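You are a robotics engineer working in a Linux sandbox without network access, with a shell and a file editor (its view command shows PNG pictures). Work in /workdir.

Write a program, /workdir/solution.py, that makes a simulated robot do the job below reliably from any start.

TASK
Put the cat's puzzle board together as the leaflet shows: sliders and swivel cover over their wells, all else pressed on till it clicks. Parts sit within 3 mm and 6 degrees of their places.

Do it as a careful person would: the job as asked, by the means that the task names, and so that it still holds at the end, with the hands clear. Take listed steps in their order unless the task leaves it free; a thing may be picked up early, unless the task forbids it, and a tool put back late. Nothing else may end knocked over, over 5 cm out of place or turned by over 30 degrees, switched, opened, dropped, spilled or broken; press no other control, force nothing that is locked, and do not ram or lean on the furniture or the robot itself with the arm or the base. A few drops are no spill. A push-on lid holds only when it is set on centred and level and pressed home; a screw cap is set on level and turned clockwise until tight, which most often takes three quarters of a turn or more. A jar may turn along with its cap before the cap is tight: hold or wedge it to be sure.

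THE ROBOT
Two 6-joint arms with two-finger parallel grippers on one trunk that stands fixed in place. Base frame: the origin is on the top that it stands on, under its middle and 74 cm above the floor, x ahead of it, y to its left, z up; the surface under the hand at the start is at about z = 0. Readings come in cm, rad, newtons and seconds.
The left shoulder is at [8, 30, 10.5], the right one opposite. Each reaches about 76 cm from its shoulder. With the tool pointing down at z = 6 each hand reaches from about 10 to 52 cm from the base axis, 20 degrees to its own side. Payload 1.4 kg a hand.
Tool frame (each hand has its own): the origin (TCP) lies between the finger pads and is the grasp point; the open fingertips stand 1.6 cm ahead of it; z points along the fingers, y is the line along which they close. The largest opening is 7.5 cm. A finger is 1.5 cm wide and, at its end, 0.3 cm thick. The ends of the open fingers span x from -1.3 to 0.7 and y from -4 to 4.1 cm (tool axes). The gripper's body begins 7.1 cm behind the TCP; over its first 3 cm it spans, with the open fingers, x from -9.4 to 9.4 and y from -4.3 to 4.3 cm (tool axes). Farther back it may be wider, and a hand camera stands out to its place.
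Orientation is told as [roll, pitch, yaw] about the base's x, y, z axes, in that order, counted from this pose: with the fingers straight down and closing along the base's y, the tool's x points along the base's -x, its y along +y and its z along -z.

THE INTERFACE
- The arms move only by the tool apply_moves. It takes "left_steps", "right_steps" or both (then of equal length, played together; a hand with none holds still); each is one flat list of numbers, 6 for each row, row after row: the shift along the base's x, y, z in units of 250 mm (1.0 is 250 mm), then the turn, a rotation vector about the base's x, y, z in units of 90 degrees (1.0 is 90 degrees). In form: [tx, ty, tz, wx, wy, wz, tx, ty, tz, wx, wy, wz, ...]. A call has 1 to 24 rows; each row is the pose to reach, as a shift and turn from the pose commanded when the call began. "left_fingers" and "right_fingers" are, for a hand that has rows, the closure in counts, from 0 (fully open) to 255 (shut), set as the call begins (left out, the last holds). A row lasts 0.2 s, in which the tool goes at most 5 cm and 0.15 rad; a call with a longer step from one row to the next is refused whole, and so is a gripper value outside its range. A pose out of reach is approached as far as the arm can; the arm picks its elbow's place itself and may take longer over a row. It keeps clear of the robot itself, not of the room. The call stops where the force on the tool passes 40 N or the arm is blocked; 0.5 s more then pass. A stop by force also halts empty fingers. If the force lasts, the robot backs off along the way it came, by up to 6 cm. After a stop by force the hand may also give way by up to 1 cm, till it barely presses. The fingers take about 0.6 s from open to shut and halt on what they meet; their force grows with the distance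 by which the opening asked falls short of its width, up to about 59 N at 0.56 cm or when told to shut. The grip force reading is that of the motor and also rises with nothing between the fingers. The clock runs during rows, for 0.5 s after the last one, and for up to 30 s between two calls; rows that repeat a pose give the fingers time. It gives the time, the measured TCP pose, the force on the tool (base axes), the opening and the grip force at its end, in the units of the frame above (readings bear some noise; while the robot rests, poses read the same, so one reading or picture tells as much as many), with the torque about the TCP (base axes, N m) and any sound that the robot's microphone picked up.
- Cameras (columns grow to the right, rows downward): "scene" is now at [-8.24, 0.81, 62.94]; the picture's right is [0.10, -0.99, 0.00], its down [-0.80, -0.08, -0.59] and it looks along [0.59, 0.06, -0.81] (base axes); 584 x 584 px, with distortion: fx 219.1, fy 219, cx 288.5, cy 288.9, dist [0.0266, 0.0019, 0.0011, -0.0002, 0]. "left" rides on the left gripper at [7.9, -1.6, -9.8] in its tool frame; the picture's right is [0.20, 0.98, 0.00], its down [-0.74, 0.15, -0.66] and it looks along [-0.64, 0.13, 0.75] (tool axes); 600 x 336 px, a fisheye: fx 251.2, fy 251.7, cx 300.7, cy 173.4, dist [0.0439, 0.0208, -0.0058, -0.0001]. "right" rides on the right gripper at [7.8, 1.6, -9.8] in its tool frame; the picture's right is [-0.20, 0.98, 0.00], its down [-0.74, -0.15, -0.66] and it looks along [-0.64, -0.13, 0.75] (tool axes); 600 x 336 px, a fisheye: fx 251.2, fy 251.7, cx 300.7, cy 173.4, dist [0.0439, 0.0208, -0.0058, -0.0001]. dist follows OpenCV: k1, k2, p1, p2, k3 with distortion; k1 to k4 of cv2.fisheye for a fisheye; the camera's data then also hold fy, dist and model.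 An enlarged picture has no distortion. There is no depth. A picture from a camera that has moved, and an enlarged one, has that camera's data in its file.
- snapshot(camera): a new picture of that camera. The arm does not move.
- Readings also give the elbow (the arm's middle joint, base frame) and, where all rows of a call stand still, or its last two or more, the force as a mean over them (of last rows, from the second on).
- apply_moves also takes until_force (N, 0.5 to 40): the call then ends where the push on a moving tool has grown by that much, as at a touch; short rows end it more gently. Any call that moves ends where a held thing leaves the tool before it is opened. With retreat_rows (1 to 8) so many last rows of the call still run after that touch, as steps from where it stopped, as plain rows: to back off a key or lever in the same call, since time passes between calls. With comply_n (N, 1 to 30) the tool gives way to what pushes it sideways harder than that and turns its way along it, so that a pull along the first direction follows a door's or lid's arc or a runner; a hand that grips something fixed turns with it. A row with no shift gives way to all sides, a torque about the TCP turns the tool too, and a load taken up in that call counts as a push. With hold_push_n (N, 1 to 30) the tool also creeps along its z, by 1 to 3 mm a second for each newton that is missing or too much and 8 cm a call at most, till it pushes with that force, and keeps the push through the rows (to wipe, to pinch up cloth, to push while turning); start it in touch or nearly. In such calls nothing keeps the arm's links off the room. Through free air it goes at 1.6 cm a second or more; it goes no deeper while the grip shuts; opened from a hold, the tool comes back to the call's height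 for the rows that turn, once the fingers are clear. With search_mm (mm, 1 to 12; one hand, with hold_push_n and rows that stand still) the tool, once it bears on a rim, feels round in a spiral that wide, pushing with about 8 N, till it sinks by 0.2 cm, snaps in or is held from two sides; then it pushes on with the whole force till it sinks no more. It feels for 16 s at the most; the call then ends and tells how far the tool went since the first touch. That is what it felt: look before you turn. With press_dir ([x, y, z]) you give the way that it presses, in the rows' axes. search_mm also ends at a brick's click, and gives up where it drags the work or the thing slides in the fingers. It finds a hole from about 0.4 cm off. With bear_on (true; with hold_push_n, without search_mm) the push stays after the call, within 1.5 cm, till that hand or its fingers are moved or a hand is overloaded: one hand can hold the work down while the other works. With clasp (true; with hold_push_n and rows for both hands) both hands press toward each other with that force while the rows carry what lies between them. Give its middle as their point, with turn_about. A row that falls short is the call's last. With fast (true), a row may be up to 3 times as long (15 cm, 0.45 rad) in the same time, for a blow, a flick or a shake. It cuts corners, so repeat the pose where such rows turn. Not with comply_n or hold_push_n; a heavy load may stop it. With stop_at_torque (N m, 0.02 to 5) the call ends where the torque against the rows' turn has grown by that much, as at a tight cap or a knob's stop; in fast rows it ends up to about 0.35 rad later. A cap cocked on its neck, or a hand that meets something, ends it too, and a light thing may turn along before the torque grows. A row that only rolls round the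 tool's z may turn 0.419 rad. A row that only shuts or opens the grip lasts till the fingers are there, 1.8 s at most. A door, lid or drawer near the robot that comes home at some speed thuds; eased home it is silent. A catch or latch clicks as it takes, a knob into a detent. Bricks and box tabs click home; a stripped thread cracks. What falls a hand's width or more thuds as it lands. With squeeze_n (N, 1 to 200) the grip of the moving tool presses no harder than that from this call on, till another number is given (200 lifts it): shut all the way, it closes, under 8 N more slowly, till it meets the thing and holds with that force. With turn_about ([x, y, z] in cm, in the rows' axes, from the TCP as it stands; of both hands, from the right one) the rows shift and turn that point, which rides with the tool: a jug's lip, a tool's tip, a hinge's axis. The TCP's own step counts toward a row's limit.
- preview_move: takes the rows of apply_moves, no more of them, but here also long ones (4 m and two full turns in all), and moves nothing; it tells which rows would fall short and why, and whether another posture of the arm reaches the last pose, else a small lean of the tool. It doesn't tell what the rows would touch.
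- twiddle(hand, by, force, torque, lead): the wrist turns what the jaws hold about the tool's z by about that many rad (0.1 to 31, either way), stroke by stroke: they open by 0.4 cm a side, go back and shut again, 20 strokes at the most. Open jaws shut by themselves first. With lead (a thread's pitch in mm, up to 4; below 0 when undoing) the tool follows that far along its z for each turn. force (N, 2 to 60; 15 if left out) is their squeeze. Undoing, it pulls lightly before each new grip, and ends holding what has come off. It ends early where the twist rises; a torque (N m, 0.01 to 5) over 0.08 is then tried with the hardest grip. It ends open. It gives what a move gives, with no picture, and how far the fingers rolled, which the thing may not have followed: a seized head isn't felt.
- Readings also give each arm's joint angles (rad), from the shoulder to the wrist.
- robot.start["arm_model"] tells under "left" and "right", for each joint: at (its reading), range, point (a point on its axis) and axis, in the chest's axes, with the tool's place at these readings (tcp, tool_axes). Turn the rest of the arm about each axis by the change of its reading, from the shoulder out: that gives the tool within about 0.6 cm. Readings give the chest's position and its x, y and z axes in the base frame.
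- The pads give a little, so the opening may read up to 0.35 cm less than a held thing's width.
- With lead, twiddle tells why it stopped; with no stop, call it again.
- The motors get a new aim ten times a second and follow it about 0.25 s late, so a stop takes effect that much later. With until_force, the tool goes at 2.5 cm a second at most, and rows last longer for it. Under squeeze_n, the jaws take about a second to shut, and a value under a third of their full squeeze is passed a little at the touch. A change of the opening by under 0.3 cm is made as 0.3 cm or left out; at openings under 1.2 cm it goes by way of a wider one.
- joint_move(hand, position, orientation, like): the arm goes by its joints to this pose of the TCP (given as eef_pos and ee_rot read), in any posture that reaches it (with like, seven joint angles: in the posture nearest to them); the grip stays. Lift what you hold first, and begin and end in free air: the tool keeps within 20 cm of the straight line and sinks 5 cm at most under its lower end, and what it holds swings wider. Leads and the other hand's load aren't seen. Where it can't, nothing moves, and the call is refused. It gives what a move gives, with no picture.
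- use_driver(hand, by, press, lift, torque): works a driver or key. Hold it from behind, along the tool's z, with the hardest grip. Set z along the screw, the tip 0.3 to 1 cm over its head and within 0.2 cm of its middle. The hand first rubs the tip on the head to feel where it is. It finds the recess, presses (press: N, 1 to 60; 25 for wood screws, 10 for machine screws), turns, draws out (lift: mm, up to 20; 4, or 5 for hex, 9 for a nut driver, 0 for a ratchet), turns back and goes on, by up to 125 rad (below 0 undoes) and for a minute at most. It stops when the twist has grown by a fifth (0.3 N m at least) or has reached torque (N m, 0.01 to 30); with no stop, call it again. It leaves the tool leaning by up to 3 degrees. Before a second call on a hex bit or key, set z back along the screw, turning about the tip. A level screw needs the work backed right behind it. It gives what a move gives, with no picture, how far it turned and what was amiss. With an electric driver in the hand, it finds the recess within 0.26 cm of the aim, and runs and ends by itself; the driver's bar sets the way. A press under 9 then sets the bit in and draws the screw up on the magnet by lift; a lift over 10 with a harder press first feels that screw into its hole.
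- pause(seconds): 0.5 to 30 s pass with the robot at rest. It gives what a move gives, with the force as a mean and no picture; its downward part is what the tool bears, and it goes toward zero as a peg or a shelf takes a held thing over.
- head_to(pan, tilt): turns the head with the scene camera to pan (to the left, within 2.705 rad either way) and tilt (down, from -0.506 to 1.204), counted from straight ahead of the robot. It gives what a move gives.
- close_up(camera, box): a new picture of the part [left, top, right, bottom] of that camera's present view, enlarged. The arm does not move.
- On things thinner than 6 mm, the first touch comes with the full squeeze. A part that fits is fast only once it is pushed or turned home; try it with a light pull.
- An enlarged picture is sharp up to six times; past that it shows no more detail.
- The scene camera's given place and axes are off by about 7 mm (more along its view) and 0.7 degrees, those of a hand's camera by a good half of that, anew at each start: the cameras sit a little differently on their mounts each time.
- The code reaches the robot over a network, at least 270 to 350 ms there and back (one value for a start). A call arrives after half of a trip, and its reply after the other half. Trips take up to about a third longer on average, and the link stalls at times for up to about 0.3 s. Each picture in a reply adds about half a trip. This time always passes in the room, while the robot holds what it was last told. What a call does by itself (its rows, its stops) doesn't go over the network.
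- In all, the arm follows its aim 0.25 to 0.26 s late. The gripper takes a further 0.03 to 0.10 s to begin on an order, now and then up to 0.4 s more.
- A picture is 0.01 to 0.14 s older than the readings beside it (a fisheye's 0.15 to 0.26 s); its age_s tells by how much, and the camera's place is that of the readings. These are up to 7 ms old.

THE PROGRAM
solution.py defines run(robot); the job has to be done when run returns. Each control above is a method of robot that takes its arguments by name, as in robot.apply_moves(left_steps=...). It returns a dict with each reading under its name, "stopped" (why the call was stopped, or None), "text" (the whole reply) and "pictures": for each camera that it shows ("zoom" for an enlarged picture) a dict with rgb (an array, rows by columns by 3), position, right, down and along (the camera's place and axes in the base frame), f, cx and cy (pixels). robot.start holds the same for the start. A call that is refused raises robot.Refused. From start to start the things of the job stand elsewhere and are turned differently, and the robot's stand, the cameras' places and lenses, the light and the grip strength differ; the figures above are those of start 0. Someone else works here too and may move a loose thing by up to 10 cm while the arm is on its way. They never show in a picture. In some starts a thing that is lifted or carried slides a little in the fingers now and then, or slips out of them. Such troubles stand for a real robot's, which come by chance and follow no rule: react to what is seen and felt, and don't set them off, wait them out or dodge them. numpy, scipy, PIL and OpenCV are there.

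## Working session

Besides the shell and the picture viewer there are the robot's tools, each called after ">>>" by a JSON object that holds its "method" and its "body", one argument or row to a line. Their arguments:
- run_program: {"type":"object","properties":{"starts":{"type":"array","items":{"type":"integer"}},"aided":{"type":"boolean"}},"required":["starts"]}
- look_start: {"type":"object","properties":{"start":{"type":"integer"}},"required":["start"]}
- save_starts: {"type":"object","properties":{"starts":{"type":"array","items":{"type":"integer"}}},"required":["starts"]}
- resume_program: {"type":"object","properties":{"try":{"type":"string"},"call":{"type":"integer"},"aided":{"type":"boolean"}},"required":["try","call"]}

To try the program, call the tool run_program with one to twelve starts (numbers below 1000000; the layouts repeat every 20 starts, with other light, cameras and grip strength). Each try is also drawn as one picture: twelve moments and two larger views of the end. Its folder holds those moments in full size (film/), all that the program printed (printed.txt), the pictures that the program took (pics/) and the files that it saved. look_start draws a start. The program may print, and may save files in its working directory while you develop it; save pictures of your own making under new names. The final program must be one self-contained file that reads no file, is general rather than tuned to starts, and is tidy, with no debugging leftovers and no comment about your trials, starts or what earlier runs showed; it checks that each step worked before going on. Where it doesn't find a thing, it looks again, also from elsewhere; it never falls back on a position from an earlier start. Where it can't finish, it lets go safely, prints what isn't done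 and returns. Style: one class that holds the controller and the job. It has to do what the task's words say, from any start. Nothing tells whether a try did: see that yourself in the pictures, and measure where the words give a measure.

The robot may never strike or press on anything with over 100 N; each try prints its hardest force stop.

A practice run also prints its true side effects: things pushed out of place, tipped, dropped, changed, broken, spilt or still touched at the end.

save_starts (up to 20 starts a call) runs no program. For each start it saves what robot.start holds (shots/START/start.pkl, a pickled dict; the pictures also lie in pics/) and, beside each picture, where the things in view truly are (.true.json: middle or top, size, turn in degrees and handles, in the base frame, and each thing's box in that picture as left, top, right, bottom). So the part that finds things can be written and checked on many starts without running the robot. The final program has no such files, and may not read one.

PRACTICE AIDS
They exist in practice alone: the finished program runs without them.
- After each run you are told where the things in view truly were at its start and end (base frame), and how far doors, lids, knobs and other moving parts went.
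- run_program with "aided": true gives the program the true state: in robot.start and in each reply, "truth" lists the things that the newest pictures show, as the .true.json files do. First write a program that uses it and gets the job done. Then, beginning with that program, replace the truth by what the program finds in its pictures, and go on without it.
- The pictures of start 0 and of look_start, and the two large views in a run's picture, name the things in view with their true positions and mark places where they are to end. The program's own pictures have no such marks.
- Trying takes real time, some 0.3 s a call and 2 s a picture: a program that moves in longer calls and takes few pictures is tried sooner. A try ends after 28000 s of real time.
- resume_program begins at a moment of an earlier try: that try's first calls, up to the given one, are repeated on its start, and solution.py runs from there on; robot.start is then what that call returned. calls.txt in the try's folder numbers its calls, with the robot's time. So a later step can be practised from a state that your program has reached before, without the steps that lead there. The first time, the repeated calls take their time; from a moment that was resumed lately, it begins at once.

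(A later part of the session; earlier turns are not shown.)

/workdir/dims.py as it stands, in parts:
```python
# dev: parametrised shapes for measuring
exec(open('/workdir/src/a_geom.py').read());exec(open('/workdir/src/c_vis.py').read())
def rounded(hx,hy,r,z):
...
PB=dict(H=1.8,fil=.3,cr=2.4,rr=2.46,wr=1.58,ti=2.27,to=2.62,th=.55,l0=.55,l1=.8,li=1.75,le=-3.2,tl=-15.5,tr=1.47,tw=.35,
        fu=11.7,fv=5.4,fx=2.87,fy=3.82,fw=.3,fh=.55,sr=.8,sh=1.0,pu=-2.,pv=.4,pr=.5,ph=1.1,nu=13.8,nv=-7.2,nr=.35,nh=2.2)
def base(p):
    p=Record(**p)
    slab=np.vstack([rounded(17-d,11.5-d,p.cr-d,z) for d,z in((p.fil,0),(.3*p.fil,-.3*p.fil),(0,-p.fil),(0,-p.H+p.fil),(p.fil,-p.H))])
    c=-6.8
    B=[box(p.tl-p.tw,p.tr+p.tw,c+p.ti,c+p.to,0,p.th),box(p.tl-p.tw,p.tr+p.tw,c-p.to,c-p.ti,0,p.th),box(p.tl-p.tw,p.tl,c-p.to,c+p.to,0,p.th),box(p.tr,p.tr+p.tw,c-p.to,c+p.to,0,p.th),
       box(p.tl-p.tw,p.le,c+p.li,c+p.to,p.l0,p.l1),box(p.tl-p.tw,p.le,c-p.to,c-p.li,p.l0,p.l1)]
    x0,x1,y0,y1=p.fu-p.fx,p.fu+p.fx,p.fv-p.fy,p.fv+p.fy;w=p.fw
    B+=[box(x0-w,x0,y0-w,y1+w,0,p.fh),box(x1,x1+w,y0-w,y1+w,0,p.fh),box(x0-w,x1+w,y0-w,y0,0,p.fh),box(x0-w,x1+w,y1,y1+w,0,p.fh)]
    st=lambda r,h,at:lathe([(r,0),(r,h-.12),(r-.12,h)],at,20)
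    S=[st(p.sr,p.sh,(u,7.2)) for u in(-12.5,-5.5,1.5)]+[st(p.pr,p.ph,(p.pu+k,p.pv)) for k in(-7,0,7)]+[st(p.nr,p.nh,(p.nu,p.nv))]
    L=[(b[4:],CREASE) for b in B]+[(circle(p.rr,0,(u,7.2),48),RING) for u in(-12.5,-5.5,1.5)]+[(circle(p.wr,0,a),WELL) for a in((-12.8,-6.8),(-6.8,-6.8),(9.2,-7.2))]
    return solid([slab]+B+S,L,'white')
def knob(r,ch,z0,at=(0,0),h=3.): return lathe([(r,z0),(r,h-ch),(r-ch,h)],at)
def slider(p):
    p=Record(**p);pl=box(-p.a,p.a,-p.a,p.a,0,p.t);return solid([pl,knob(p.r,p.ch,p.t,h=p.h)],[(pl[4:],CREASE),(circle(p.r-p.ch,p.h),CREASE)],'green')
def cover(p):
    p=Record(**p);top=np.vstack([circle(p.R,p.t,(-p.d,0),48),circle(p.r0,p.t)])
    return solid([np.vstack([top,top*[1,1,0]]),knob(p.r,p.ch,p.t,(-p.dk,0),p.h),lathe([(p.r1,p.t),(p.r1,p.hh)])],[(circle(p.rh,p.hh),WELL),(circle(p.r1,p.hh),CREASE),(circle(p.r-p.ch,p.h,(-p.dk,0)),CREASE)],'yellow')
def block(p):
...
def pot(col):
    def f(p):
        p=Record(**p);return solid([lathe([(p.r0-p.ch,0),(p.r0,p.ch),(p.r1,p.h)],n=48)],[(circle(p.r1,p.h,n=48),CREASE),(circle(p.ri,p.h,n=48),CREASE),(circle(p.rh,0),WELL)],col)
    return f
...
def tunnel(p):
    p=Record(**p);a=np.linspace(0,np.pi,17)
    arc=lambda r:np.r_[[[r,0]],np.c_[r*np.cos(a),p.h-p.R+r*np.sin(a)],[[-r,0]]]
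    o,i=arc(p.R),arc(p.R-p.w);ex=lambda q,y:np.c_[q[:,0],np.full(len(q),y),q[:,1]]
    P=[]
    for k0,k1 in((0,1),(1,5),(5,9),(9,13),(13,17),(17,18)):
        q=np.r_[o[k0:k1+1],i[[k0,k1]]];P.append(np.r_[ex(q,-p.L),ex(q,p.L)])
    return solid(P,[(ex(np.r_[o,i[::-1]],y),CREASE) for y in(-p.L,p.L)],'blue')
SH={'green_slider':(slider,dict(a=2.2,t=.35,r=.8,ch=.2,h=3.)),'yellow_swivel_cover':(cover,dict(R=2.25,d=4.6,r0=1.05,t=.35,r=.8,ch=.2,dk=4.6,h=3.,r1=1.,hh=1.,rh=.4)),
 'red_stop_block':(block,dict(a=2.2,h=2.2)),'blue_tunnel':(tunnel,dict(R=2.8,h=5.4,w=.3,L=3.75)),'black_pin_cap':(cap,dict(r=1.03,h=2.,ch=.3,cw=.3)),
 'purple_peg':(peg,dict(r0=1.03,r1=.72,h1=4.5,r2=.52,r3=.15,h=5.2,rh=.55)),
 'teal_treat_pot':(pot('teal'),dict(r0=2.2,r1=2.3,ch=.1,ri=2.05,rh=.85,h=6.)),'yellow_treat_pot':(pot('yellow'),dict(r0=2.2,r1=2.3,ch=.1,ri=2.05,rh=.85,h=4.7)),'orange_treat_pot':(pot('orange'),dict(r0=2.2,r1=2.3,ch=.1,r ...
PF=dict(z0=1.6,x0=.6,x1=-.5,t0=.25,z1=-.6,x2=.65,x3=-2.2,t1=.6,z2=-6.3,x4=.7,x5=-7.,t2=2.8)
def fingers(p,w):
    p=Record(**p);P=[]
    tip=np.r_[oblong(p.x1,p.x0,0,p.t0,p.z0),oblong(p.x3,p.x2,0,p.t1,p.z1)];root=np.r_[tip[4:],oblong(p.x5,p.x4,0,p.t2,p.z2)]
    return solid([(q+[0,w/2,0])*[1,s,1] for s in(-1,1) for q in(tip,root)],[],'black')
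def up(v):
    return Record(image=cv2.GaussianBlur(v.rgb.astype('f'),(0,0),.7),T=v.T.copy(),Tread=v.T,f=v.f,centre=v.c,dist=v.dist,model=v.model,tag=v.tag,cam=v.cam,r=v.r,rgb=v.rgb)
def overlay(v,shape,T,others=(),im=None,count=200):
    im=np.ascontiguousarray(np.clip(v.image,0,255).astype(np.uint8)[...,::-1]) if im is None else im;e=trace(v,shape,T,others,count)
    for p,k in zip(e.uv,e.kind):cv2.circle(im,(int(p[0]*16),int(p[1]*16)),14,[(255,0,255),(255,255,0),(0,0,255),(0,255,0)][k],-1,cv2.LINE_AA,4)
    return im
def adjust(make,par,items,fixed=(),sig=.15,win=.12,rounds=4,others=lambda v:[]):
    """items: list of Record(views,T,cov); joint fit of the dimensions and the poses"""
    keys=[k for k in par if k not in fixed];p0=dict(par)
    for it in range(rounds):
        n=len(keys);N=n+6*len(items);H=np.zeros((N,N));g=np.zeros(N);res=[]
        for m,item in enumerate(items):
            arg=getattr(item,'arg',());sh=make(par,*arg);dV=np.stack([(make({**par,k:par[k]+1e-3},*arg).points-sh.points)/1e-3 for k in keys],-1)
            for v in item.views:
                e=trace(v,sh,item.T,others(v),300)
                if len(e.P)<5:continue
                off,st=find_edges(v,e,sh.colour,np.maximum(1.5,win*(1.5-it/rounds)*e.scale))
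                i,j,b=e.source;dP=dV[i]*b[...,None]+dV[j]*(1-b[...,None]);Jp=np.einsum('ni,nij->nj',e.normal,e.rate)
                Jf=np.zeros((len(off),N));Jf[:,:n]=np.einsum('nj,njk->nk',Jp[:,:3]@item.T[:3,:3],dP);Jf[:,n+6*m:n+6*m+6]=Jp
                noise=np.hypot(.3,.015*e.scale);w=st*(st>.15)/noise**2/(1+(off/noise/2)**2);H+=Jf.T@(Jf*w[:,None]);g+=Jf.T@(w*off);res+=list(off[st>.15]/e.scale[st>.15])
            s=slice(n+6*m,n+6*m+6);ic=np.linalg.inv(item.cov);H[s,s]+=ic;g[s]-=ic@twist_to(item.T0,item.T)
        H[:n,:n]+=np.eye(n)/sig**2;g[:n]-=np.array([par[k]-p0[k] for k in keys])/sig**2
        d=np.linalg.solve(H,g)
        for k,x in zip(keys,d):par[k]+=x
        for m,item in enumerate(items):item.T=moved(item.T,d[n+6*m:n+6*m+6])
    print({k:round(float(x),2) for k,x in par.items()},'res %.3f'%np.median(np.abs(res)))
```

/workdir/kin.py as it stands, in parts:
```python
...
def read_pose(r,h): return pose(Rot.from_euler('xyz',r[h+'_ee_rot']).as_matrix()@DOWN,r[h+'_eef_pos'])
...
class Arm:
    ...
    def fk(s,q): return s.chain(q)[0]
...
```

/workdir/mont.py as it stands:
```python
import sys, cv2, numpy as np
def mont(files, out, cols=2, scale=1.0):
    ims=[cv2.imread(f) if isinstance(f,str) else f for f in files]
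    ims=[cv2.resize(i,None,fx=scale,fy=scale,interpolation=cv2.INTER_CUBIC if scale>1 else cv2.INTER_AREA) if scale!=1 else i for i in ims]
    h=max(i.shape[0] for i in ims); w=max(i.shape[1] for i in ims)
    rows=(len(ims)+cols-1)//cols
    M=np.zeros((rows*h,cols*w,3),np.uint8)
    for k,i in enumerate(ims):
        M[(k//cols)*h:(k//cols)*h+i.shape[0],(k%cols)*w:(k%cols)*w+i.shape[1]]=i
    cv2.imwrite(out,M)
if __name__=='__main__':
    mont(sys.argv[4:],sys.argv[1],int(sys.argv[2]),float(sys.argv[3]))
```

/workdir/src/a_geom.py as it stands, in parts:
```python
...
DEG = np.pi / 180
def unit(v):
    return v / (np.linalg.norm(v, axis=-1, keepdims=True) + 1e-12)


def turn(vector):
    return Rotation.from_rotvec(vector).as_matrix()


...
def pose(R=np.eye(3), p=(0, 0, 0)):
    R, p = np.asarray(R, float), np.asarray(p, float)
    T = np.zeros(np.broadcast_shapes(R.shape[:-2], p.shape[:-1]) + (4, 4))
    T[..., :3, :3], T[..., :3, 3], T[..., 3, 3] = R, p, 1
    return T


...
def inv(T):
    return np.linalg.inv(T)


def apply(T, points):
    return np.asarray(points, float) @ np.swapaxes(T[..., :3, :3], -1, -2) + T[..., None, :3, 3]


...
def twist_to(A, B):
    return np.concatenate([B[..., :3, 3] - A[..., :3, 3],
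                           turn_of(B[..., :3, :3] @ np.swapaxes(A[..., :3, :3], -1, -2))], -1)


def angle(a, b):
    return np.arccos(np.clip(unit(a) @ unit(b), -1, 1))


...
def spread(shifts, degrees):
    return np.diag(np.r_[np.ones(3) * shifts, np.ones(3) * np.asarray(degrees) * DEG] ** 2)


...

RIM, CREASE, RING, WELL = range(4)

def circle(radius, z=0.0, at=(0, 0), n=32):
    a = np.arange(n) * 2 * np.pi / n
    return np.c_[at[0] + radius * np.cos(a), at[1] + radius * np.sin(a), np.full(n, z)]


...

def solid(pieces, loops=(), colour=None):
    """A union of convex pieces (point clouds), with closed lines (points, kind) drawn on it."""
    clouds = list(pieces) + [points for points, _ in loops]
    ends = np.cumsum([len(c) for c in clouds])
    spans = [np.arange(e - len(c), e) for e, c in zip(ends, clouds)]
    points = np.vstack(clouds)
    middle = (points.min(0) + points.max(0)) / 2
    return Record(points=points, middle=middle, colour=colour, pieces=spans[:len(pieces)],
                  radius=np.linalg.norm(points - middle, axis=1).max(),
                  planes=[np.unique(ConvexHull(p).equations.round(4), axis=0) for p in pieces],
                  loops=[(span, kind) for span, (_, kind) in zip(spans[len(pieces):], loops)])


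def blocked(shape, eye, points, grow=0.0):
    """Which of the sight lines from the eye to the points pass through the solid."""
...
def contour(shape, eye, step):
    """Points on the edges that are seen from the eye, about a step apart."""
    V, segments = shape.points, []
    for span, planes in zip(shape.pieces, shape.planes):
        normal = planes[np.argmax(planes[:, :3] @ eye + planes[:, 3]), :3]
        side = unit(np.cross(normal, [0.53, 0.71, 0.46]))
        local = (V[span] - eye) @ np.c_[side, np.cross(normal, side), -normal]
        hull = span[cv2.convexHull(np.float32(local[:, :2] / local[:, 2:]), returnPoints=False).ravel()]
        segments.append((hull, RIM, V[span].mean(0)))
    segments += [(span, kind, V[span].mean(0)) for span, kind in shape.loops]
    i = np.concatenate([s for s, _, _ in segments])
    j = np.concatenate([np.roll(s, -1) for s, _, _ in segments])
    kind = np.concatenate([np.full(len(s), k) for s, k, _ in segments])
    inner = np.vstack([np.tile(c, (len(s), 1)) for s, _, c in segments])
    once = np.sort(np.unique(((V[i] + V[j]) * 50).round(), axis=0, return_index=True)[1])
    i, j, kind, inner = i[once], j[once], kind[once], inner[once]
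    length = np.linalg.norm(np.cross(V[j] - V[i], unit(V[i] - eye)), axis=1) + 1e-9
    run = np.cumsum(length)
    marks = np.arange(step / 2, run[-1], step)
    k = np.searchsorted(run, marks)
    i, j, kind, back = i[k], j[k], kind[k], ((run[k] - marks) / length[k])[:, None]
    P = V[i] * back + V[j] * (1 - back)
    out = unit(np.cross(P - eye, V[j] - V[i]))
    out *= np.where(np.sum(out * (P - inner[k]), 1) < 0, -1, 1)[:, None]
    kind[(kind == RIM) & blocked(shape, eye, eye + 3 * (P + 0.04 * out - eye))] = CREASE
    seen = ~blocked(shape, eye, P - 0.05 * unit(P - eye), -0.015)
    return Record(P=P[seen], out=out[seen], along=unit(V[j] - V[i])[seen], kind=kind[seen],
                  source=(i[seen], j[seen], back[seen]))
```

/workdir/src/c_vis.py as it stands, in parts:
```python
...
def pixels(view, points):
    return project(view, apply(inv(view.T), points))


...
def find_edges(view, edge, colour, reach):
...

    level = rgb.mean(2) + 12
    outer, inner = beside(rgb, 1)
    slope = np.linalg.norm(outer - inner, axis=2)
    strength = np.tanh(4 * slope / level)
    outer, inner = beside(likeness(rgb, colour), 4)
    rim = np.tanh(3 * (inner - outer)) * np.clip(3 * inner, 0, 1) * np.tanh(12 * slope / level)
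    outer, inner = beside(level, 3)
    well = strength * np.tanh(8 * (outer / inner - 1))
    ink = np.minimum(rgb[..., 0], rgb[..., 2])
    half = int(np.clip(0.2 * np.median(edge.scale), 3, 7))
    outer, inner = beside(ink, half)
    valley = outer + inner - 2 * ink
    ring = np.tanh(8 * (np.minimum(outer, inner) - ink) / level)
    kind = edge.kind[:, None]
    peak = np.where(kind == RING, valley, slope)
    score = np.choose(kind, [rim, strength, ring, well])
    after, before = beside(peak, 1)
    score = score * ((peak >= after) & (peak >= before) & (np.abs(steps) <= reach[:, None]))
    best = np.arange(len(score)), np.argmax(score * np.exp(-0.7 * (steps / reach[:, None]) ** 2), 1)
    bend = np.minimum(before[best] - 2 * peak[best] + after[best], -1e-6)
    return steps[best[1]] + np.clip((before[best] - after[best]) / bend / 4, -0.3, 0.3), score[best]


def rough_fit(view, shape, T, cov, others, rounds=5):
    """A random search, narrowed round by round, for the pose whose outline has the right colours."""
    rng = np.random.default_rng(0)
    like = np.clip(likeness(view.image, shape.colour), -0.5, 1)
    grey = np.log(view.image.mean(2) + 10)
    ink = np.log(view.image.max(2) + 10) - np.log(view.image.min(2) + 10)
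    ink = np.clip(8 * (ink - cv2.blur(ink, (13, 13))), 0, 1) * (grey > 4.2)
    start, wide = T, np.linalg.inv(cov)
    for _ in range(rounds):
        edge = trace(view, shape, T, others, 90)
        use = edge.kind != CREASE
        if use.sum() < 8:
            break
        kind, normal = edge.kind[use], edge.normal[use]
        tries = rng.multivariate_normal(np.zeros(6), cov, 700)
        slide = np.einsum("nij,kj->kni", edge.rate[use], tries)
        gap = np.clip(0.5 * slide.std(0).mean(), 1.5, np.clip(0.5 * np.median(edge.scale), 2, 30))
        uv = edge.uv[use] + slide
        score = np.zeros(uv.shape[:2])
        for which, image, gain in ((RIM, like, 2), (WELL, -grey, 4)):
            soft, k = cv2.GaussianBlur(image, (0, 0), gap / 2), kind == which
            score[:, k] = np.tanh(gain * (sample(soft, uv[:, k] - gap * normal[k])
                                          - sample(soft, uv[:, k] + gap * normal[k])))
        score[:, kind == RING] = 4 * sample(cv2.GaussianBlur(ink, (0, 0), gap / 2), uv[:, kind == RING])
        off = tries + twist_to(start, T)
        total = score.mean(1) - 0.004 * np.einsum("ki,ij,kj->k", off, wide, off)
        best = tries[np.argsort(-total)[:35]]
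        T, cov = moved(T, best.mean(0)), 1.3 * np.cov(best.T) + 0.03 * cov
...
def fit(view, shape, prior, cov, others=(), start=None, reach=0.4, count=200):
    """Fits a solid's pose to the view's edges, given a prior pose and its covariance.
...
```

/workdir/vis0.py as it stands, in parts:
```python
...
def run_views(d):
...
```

View /workdir/v/a.png

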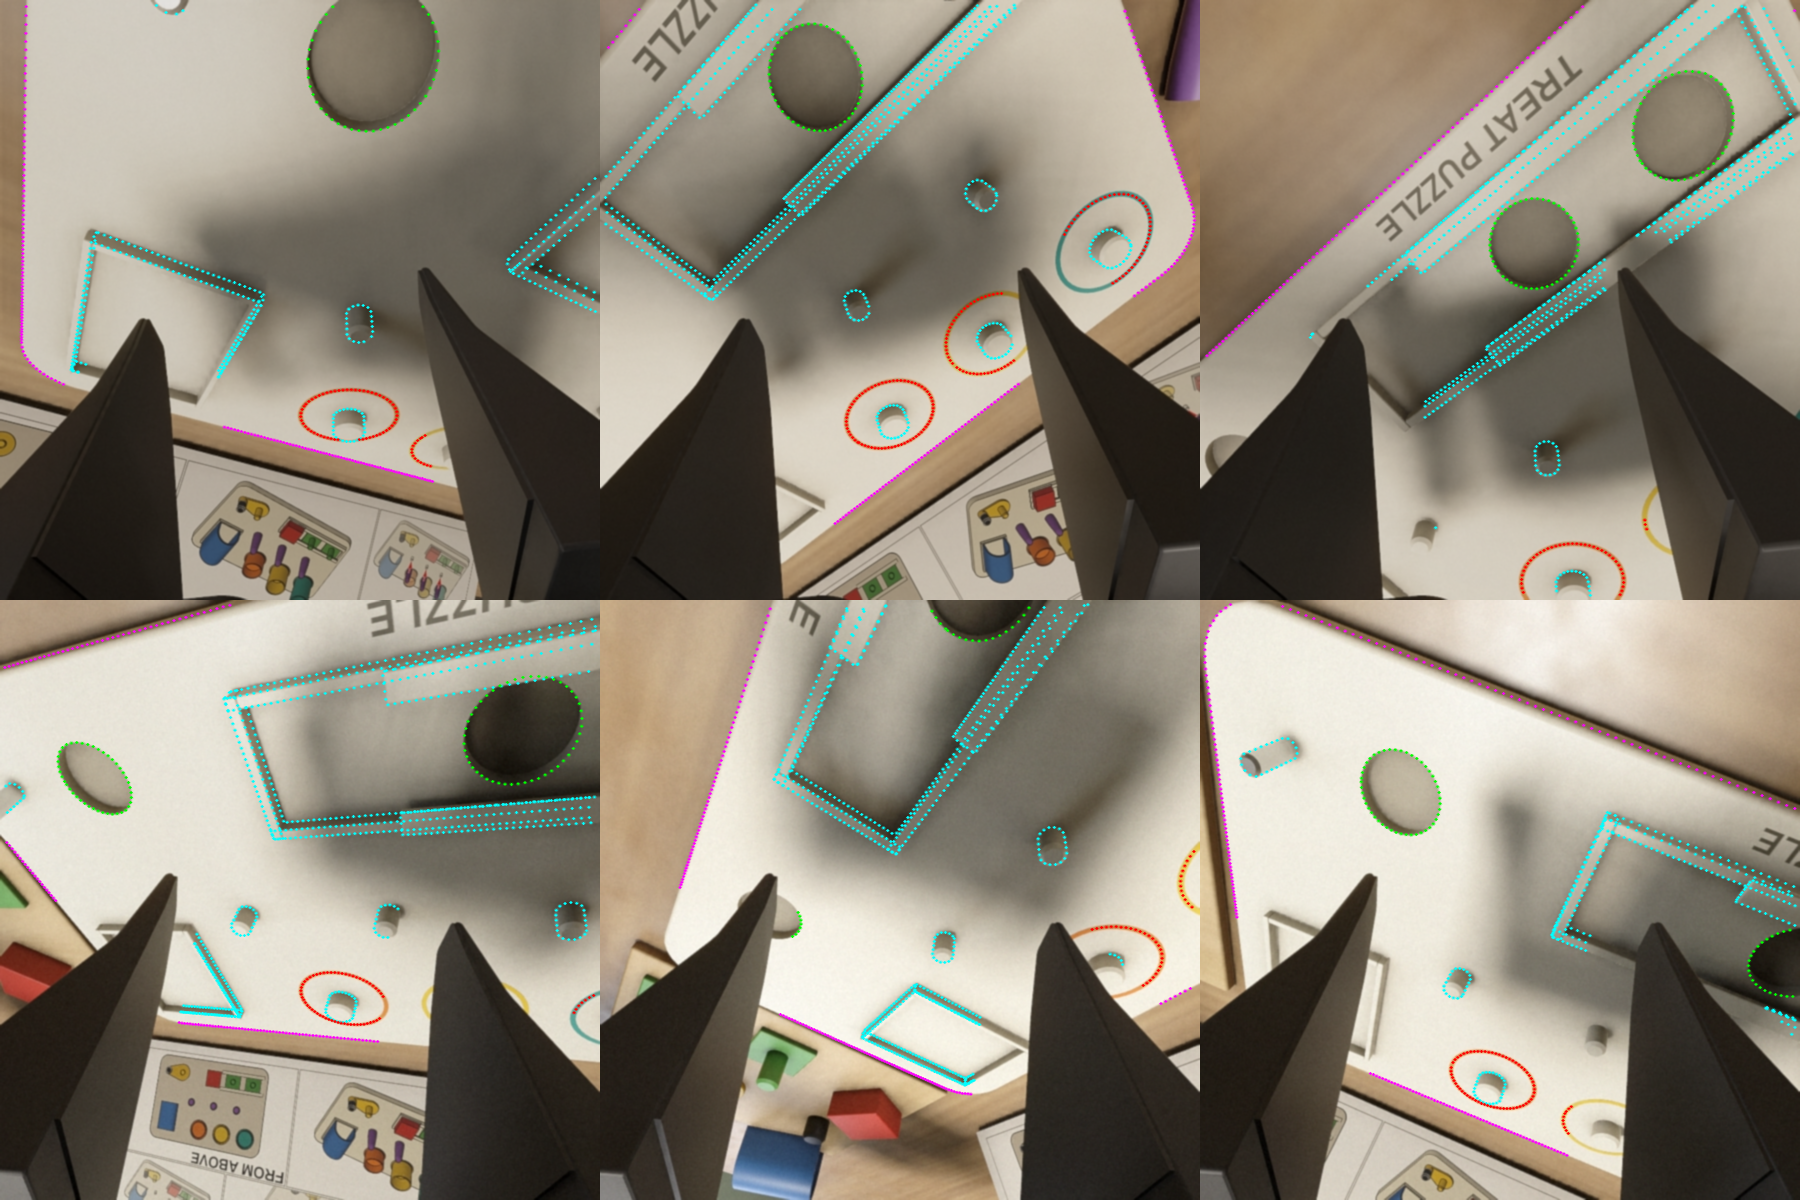

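```bash
cd /workdir; cat > ba3.py <<'EOF'
import vis0,pickle,ast
from mont import mont
from dims import *
from scipy.optimize import least_squares
PB.update(H=1.8,fil=.17,cr=2.5,rr=2.47,wr=1.58,ti=2.27,to=2.64,th=.55,l0=.55,l1=.8,li=1.76,le=-3.19,tl=-15.6,tr=1.5,tw=.37,fu=11.7,fv=5.0,fx=2.86,fy=3.8,fw=.3,fh=.5,sr=.79,sh=1.05,pu=-2,pv=.4,pr=.48,ph=1.16,nu=13.8,nv=-7.2,nr=.38,nh=2.2)
V=[up(v) for v in vis0.run_views('runs/005_start14')];_,TC=pickle.load(open('ba1.pkl','rb'))
items=[]
for v,T in zip(V,TC):
    T[:3,3]*=1.0034;v.T=np.eye(4);v.tool=inv(v.Tread)@vis0.read_pose(v.r,v.cam)
    if not v.model or len(items)<14:items.append(Record(views=[v],T=T,T0=T,cov=spread(.02,.05)))
F=fingers(PF,7.5)
adjust(base,PB,items,fixed=[k for k in PB if k not in('fu','fv','fh')],win=.2,rounds=4,others=lambda v:[(F,v.tool,.5)])
adjust(base,PB,items,fixed=[k for k in PB if k not in('fu','fv','fh','fx','fy','fw')],win=.08,rounds=3,others=lambda v:[(F,v.tool,.5)])
B=base(PB)
ims=[]
for it in [i for i in items if not i.views[0].model]:
    v=it.views[0];p=pixels(v,apply(it.T,[[11.7,5,0]]))[0].astype(int)
    if 40<p[0]<560 and 40<p[1]<560:
        im=cv2.copyMakeBorder(overlay(v,B,it.T,[(F,v.tool,.3)],count=600),130,130,130,130,0);ims.append(im[p[1]:p[1]+260,p[0]:p[0]+260])
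mont(ims[:4],'v/a.png',4,1.7)
pickle.dump(PB,open('PB.pkl','wb'))
# ---- parts, start 6
V=[up(v) for v in vis0.run_views('runs/006_start6')];st=pickle.load(open('shots/6/start.pkl','rb'))
TB=pose(turn(-Z*np.pi/2),[34.9,3.2,1.8])
for h in('right','left'):
    a=vis0.Arm(st,h);obs=[]
    for v in V:
        if v.cam!=h:continue
        v.q=np.array(v.r[h+'_joint angles'])[vis0.J];v.tool=vis0.read_pose(v.r,h)
        if 'base' in v.tag:
            o=[(F,v.tool,.7)];cov=spread(1.,2.5);T=rough_fit(v,B,TB,cov,o);r=fit(v,B,TB,cov,o,T)
            print(h,r.match,r.creases,twist_to(TB,r.T));obs.append((v,TB@inv(r.T)@v.T))
    def cam(v,x):return pose(turn(x[15:]),x[12:15])@a.fk(v.q+x[:6])@inv(a.fk(v.q))@v.Tread@pose(turn(x[9:12]),x[6:9])
    s=least_squares(lambda x:np.r_[np.concatenate([twist_to(cam(v,x),T)/[.04,.04,.04,.002,.002,.002] for v,T in obs]),x/np.r_[[.025]*6,[.3]*3,[.008]*3,[.4]*3,[.008]*3]],np.zeros(18))
    print(s.x,s.fun[:24])
    for v in V:
        if v.cam==h:v.T=cam(v,s.x)
pickle.dump(V,open('V6.pkl','wb'))
EOF
time OMP_NUM_THREADS=1 python3 ba3.py
cat > ba4.py <<'EOF'
import pickle,ast
from mont import mont
from dims import *
np.set_printoptions(precision=2,suppress=True,linewidth=170)
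V=pickle.load(open('V6.pkl','rb'));tr=ast.literal_eval(open('runs/006_start6/printed.txt').readline())
ims=[]
for name,(make,par) in SH.items():
    items=[];sh=make(par)
    for t in tr:
        if t['name'].replace(' ','_')!=name:continue
        vs=[v for v in V if str(t['centre']) in v.tag];best=None
        for az in range(0,360,30):
            for yaw in ([t['yaw']] if t['tilt']<45 else [0]):
                R=turn(np.array([np.cos(az*DEG),np.sin(az*DEG),0])*t['tilt']*DEG)@turn(Z*yaw*DEG)
                T=pose(R,t['centre']-R@sh.middle);cov=spread(.3,6);sc=0
                for v in vs:
                    r=fit(v,sh,T,cov,(),reach=.5,count=120);T=r.T;cov=r.cov+spread(.1,1);sc+=r.match
                if best is None or sc>best[0]:best=(sc,T)
            if t['tilt']<3:break
        items.append(Record(views=vs,T=best[1],T0=best[1],cov=spread(.3,5),t=t))
    # every view gets its own pose, tied softly to the common one
    solo=[Record(views=[v],T=it.T,T0=it.T,cov=spread(.05,.7)) for it in items for v in it.views]
    print(name);adjust(make,par,solo,win=.25,rounds=6);sh=make(par)
    for it in items:print('    ',it.t['centre'],apply(it.T,[sh.middle])[0],it.t['tilt'],round(angle(it.T[:3,2],Z)/DEG,1))
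    ims+=[overlay(s.views[0],sh,s.T) for s in solo[:2]]
mont(ims,'v/b.png',6,.52);pickle.dump({k:p for k,(m,p) in SH.items()},open('SH.pkl','wb'))
EOF
time OMP_NUM_THREADS=1 python3 ba4.py
```

```text
{'H': 1.8, 'fil': 0.17, 'cr': 2.5, 'rr': 2.47, 'wr': 1.58, 'ti': 2.27, 'to': 2.64, 'th': 0.55, 'l0': 0.55, 'l1': 0.8, 'li': 1.76, 'le': -3.19, 'tl': -15.6, 'tr': 1.5, 'tw': 0.37, 'fu': 11.73, 'fv': 5.14, 'fx': 2.86, 'fy': 3.8, 'fw': 0.3, 'fh': 0.35, 'sr': 0.79, 'sh': 1.05, 'pu': -2.0, 'pv': 0.4, 'pr': 0.48, 'ph': 1.16, 'nu': 13.8, 'nv': -7.2, 'nr': 0.38, 'nh': 2.2} res 0.019
{'H': 1.8, 'fil': 0.17, 'cr': 2.5, 'rr': 2.47, 'wr': 1.58, 'ti': 2.27, 'to': 2.64, 'th': 0.55, 'l0': 0.55, 'l1': 0.8, 'li': 1.76, 'le': -3.19, 'tl': -15.6, 'tr': 1.5, 'tw': 0.37, 'fu': 11.72, 'fv': 5.19, 'fx': 2.9, 'fy': 3.88, 'fw': 0.23, 'fh': 0.34, 'sr': 0.79, 'sh': 1.05, 'pu': -2.0, 'pv': 0.4, 'pr': 0.48, 'ph': 1.16, 'nu': 13.8, 'nv': -7.2, 'nr': 0.38, 'nh': 2.2} res 0.017
right 0.9968764 0.40746552 [ 0.85 -2.16 -0.32 -0.07  0.   -0.02]
right 0.9926905 0.38846922 [ 0.57 -1.84 -0.77 -0.06  0.02 -0.03]
right 0.9984744 0.42546684 [ 0.1  -1.23 -0.42 -0.06  0.03 -0.02]
right 0.9221933 0.40757123 [ 0.17 -1.47 -1.76 -0.06  0.05 -0.03]
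[ 0.    0.01 -0.   -0.07 -0.05 -0.03 -0.06  0.43 -0.03 -0.01  0.    0.   -1.34 -0.37  0.02 -0.01 -0.01 -0.02] [ 0.67 -0.01  0.29  0.7   0.62 -0.65  0.08  1.54 -1.46 -0.37 -0.78  0.18  0.24 -0.18 -0.41  0.15 -0.35 -0.43 -1.33 -1.44  1.59 -0.41 -0.08  0.71]
left 0.99610895 0.4771705 [-0.04 -1.29 -0.46 -0.04 -0.01  0.01]
left 0.99213797 0.45789063 [ 0.66 -0.93 -0.05 -0.04 -0.02  0.  ]
left 0.9775281 0.5041428 [-0.18 -1.84 -0.04 -0.05 -0.01 -0.  ]
left 0.9371006 0.48017654 [-0.14 -1.56 -0.17 -0.05 -0.    0.  ]
[-0.01 -0.    0.03  0.    0.01 -0.01  0.15  0.27 -0.86 -0.    0.    0.    0.63  0.04  0.13  0.01 -0.01 -0.01] [ 0.21 -0.95 -0.07 -0.92 -2.49 -0.43 -0.4   0.18  0.14 -0.07  0.76 -1.21  0.18  1.32 -0.2   0.91  1.77  0.59  0.16 -0.54  0.16  0.24 -0.41  0.93]
green_slider
{'a': 2.21, 't': 0.29, 'r': 0.79, 'ch': 0.08, 'h': 2.82} res 0.012
     [40.3, -27.8, 2.3] [ 40.26 -27.86   2.22] 0 0.3
     [33.9, -29.0, 2.3] [ 34.05 -29.15   2.35] 0 0.9
yellow_swivel_cover
{'R': 2.26, 'd': 4.54, 'r0': 1.02, 't': 0.44, 'r': 0.78, 'ch': 0.0, 'dk': 4.54, 'h': 2.71, 'r1': 1.04, 'hh': 1.14, 'rh': 0.43} res 0.006
     [27.6, -39.6, 2.1] [ 27.11 -39.76   2.68] 10 9.8
red_stop_block
{'a': 2.18, 'h': 2.13} res 0.012
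     [51.3, -17.7, 1.7] [ 51.24 -17.64   1.53] 18 19.7
blue_tunnel
{'R': 2.78, 'h': 5.53, 'w': 0.31, 'L': 3.71} res 0.011
     [37.2, -38.7, 3.1] [ 37.09 -38.79   3.42] 9 4.9
black_pin_cap
{'r': 1.02, 'h': 1.89, 'ch': 0.27, 'cw': 0.17} res 0.017
     [25.8, -30.6, 1.0] [ 25.88 -30.73   1.2 ] 90 93.1
purple_peg
{'r0': 1.01, 'r1': 0.74, 'h1': 4.51, 'r2': 0.55, 'r3': 0.18, 'h': 5.22, 'rh': 0.52} res 0.020
     [46.4, 29.9, 1.7] [46.45 30.29  1.94] 94 90.8
     [40.9, 38.3, 1.7] [40.77 38.68  2.22] 94 91.5
     [34.1, 38.0, 1.7] [33.84 38.26  2.19] 94 94.1
teal_treat_pot
{'r0': 2.05, 'r1': 2.24, 'ch': 0.07, 'ri': 2.24, 'rh': 0.82, 'h': 6.02} res 0.010
     [36.6, 31.4, 3.0] [36.55 31.58  3.23] 89 88.3
yellow_treat_pot
{'r0': 2.21, 'r1': 2.35, 'ch': 0.09, 'ri': 2.1, 'rh': 0.85, 'h': 4.59} res 0.007
     [25.7, 32.8, 2.9] [25.48 33.13  3.28] 17 16.0
orange_treat_pot
{'r0': 2.22, 'r1': 2.26, 'ch': 0.18, 'ri': 2.25, 'rh': 0.85, 'h': 3.5} res 0.023
     [50.2, 42.0, 2.5] [50.22 42.5   2.72] 1 3.5
real	0m8.076s
user	0m7.404s
sys	0m0.605s

real	0m6.334s
user	0m6.161s
sys	0m0.168s
```

View /workdir/v/a.png

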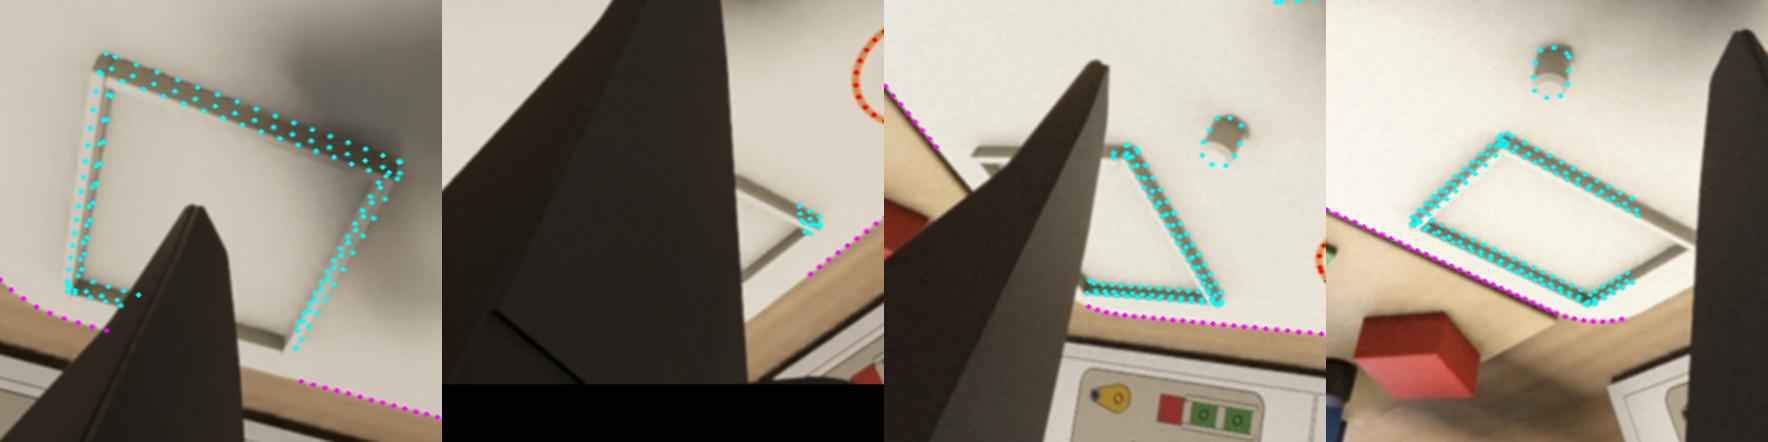

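View /workdir/v/b.png

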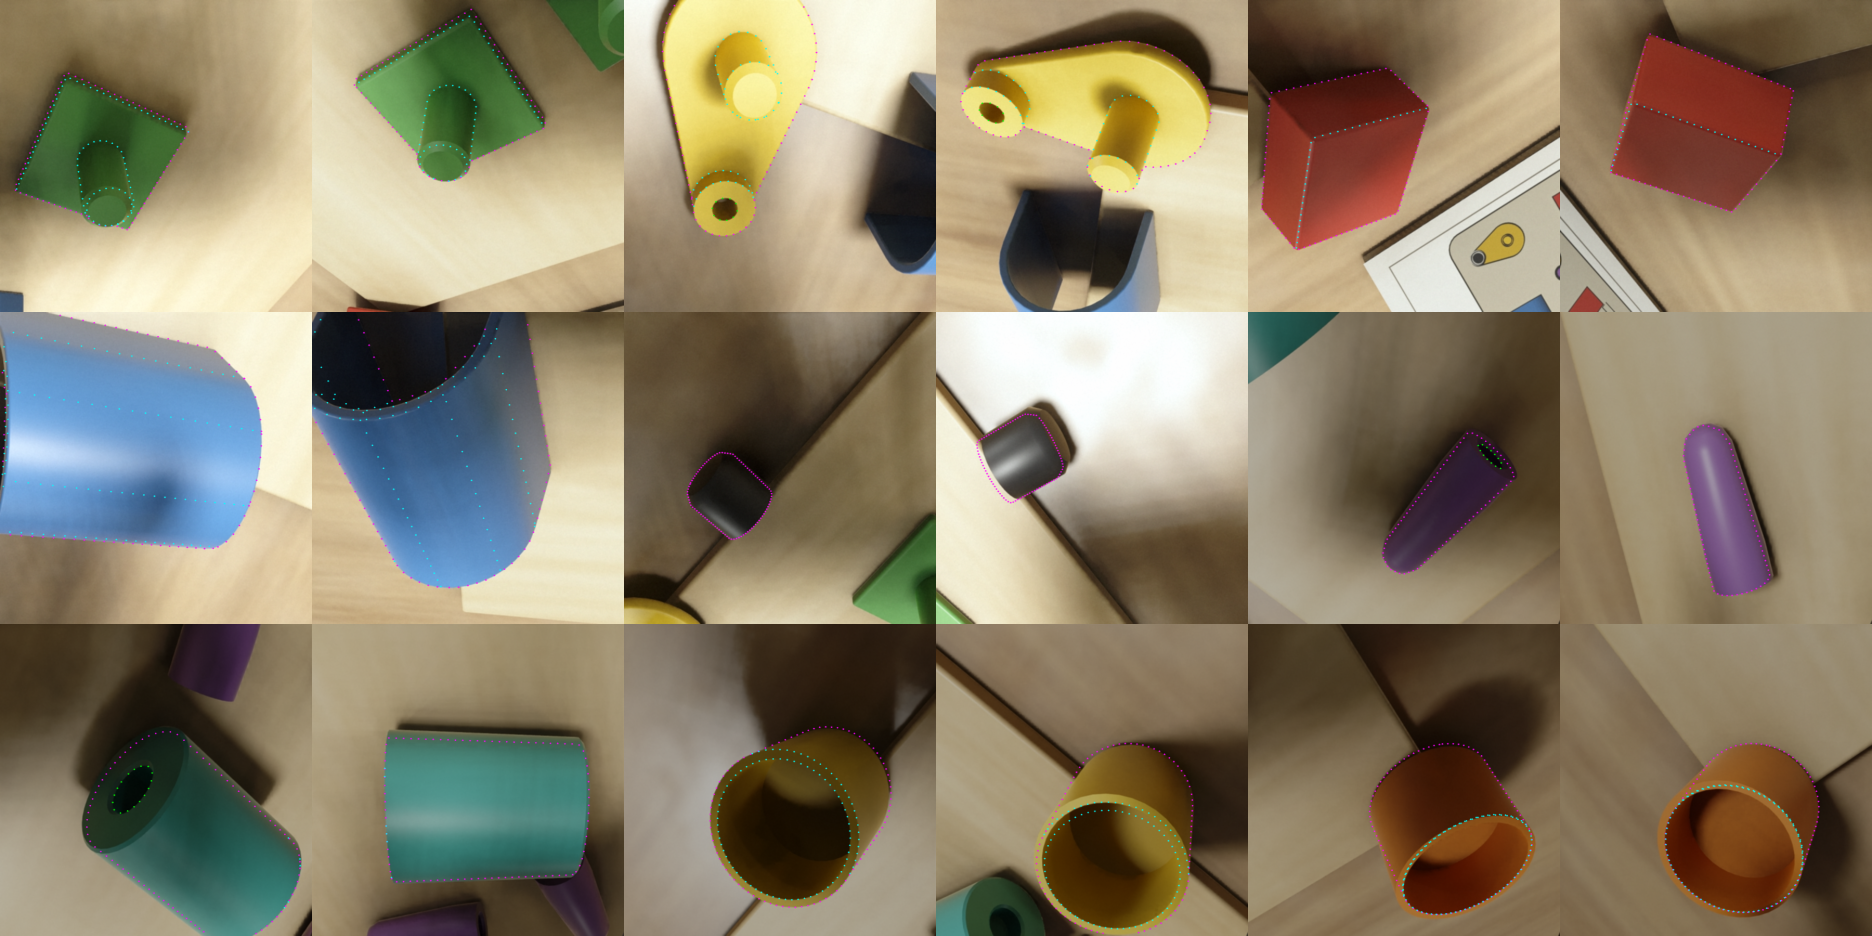

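```bash
cd /workdir; python3 - <<'EOF'
import re
s=open('src/a_geom.py').read()
s=s.replace('RIM, CREASE, RING, WELL = range(4)','''# Kinds of edge. Firm: the outline, a printed ring, a dark hole. Faint: a step in the shading that
# is darker inside, lighter inside, or either.
RIM, RING, HOLE, DARK, LIGHT, CREASE = range(6)''')
s=s.replace('def solid(pieces, loops=(), colour=None):','def solid(pieces, loops=(), colour=None, seam=None, floor=-np.inf):')
s=s.replace('''    """A union of convex pieces (point clouds), with closed lines (points, kind) drawn on it."""''','''    """A union of convex pieces (point clouds), with closed lines (points, kind) drawn on it.

    seam is the kind of edge that one piece makes before another; edges under floor lie in shadow.
    """''')
s=s.replace('colour=colour, pieces=','colour=colour, seam=seam, floor=floor, pieces=')
old=s[s.index('    segments += [(span, kind'):s.index('    length = np.linalg.norm(np.cross(V[j]')]
new='''    segments = [(span, kind, V[span].mean(0)) for span, kind in shape.loops] + segments
    i = np.concatenate([s for s, _, _ in segments])
    j = np.concatenate([np.roll(s, -1) for s, _, _ in segments])
    kind = np.concatenate([np.full(len(s), k) for s, k, _ in segments])
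    inner = np.vstack([np.tile(c, (len(s), 1)) for s, _, c in segments])
    once = np.sort(np.unique(((V[i] + V[j]) * 50).round(), axis=0, return_index=True)[1])
    i, j, kind, inner = i[once], j[once], kind[once], inner[once]
'''
s=s.replace(old,new)
old=s[s.index('    kind[(kind == RIM) & blocked'):s.index('    return Record(P=P[seen]')]
new='''    backed = [blocked(shape, eye, eye + 3 * (P + side * out - eye)) for side in (0.04, -0.04)]
    out[backed[0] & ~backed[1]] *= -1
    seen = ~blocked(shape, eye, P - 0.05 * unit(P - eye), -0.015) & (P[:, 2] > shape.floor)
    seams = (kind == RIM) & backed[0] & backed[1]
    kind[backed[0] != backed[1]] = RIM
    if shape.seam is None:
        seen &= ~seams
    else:
        kind[seams] = shape.seam
'''
s=s.replace(old,new)
open('src/a_geom.py','w').write(s)
s=open('src/c_vis.py').read()
s=s.replace('''    well = strength * np.tanh(8 * (outer / inner - 1))
''','''    dark = strength * np.tanh(8 * (outer / inner - 1))
''').replace('np.choose(kind, [rim, strength, ring, well])','np.choose(kind, [rim, ring, dark, dark, -dark, strength])')
s=s.replace('edge.kind != CREASE','edge.kind <= HOLE').replace('(WELL, -grey, 4)','(HOLE, -grey, 4)')
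open('src/c_vis.py','w').write(s)
s=open('dims.py').read()
s=s.replace('WELL','HOLE').replace("L=[(b[4:],CREASE) for b in B]","L=[(b[4:],LIGHT) for b in B]").replace("L,'white')","L,'white',DARK,-.4)")
s=s.replace("(circle(p.r1,p.h,n=48),CREASE),(circle(p.ri,p.h,n=48),CREASE)","(circle(p.r1,p.h,n=48),LIGHT),(circle(p.ri,p.h,n=48),HOLE)")
s=s.replace("[(pl[4:],CREASE),(circle(p.r-p.ch,p.h),CREASE)],'green')","[(pl[4:],LIGHT),(circle(p.r,p.h-p.ch),LIGHT)],'green',DARK)")
s=s.replace("(circle(p.r1,p.hh),CREASE),(circle(p.r-p.ch,p.h,(-p.dk,0)),CREASE)],'yellow')","(circle(p.r1,p.hh),LIGHT),(circle(p.r,p.h-p.ch,(-p.dk,0)),LIGHT)],'yellow',DARK)")
s=s.replace("[(ex(np.r_[o,i[::-1]],y),CREASE) for y in(-p.L,p.L)]","[(ex(i,y),HOLE) for y in(-p.L,p.L)][:0]")
s=s.replace("[(255,0,255),(255,255,0),(0,0,255),(0,255,0)]","[(255,0,255),(0,0,255),(0,255,0),(255,0,0),(0,255,255),(255,255,0)]")
s=s.replace("np.maximum(1.5,win*(1.5-it/rounds)*e.scale))","np.maximum(1.5,np.where(e.kind>HOLE,min(win,soft),win)*(1.5-it/rounds)*e.scale))").replace("rounds=4,others","rounds=4,soft=.1,others")
open('dims.py','w').write(s)
s=open('ba4.py').read()
s=s.replace("cov=r.cov+spread(.1,1)","cov=r.cov+spread(.25,2)").replace("    solo=[Record(views=[v],T=it.T,T0=it.T,cov=spread(.05,.7)) for it in items for v in it.views]","""    solo=[]
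    for it in items:
        for v in it.views:
            r=fit(v,sh,it.T,spread(.3,1.5),(),rough_fit(v,sh,it.T,spread(.25,1.5),()),reach=.3);solo.append(Record(views=[v],T=r.T,T0=r.T,cov=spread(.3,1.5)))""")
s=s.replace("adjust(make,par,solo,win=.25,rounds=6)","adjust(make,par,solo,fixed=['h','a','L','d','dk'],win=.2,rounds=8)")
s=s.replace("for it in items:print('    ',it.t['centre'],apply(it.T,[sh.middle])[0],it.t['tilt'],round(angle(it.T[:3,2],Z)/DEG,1))","for it in solo:print('    ',it.views[0].tag[-18:],apply(it.T,[sh.middle])[0],round(angle(it.T[:3,2],Z)/DEG,1))")
open('ba4.py','w').write(s)
s=open('ba3.py').read()
s=s.replace("fv=5.0","fv=5.3").replace("win=.2,rounds=4,","win=.2,rounds=4,soft=.2,")
open('ba3.py','w').write(s)
EOF
export OMP_NUM_THREADS=1; python3 ba3.py | head -2 | cut -c200-; python3 ba4.py; python3 -c "
import cv2
from mont import mont
a=cv2.imread('v/a.png');b=cv2.imread('v/b.png');import numpy as np
cv2.imwrite('v/b.png',np.vstack([b,cv2.resize(a,(b.shape[1],a.shape[0]*b.shape[1]//a.shape[1]))]))"
```

```text
22, 'fx': 2.86, 'fy': 3.8, 'fw': 0.3, 'fh': 0.55, 'sr': 0.79, 'sh': 1.05, 'pu': -2.0, 'pv': 0.4, 'pr': 0.48, 'ph': 1.16, 'nu': 13.8, 'nv': -7.2, 'nr': 0.38, 'nh': 2.2} res 0.013
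21, 'fx': 2.88, 'fy': 3.83, 'fw': 0.25, 'fh': 0.54, 'sr': 0.79, 'sh': 1.05, 'pu': -2.0, 'pv': 0.4, 'pr': 0.48, 'ph': 1.16, 'nu': 13.8, 'nv': -7.2, 'nr': 0.38, 'nh': 2.2} res 0.012
green_slider
{'a': 2.2, 't': 0.31, 'r': 0.8, 'ch': 0.26, 'h': 3.0} res 0.007
     [40.3, -27.8, 2.3] [ 40.28 -28.21   2.13] 1.3
     [40.3, -27.8, 2.3] [ 40.13 -27.73   2.19] 0.4
     [33.9, -29.0, 2.3] [ 33.78 -29.11   2.28] 2.1
     [33.9, -29.0, 2.3] [ 33.96 -29.07   2.28] 1.0
yellow_swivel_cover
{'R': 2.28, 'd': 4.6, 'r0': 1.04, 't': 0.45, 'r': 0.8, 'ch': 0.26, 'dk': 4.6, 'h': 3.0, 'r1': 1.05, 'hh': 1.16, 'rh': 0.43} res 0.005
     [27.6, -39.6, 2.1] [ 27.3  -39.59   2.32] 9.6
     [27.6, -39.6, 2.1] [ 27.23 -39.53   2.25] 9.7
red_stop_blockTraceback (most recent call last):
  File "/workdir/ba4.py", line 26, in <module>
    print(name);adjust(make,par,solo,fixed=['h','a','L','d','dk'],win=.2,rounds=8);sh=make(par)
                ~~~~~~^^^^^^^^^^^^^^^^^^^^^^^^^^^^^^^^^^^^^^^^^^^^^^^^^^^^^^^^^^^^
  File "/workdir/dims.py", line 65, in adjust
    arg=getattr(item,'arg',());sh=make(par,*arg);dV=np.stack([(make({**par,k:par[k]+1e-3},*arg).points-sh.points)/1e-3 for k in keys],-1)
                                                    ~~~~~~~~^^^^^^^^^^^^^^^^^^^^^^^^^^^^^^^^^^^^^^^^^^^^^^^^^^^^^^^^^^^^^^^^^^^^^^^^^^^^^
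    raise ValueError('need at least one array to stack')
ValueError: need at least one array to stack
```

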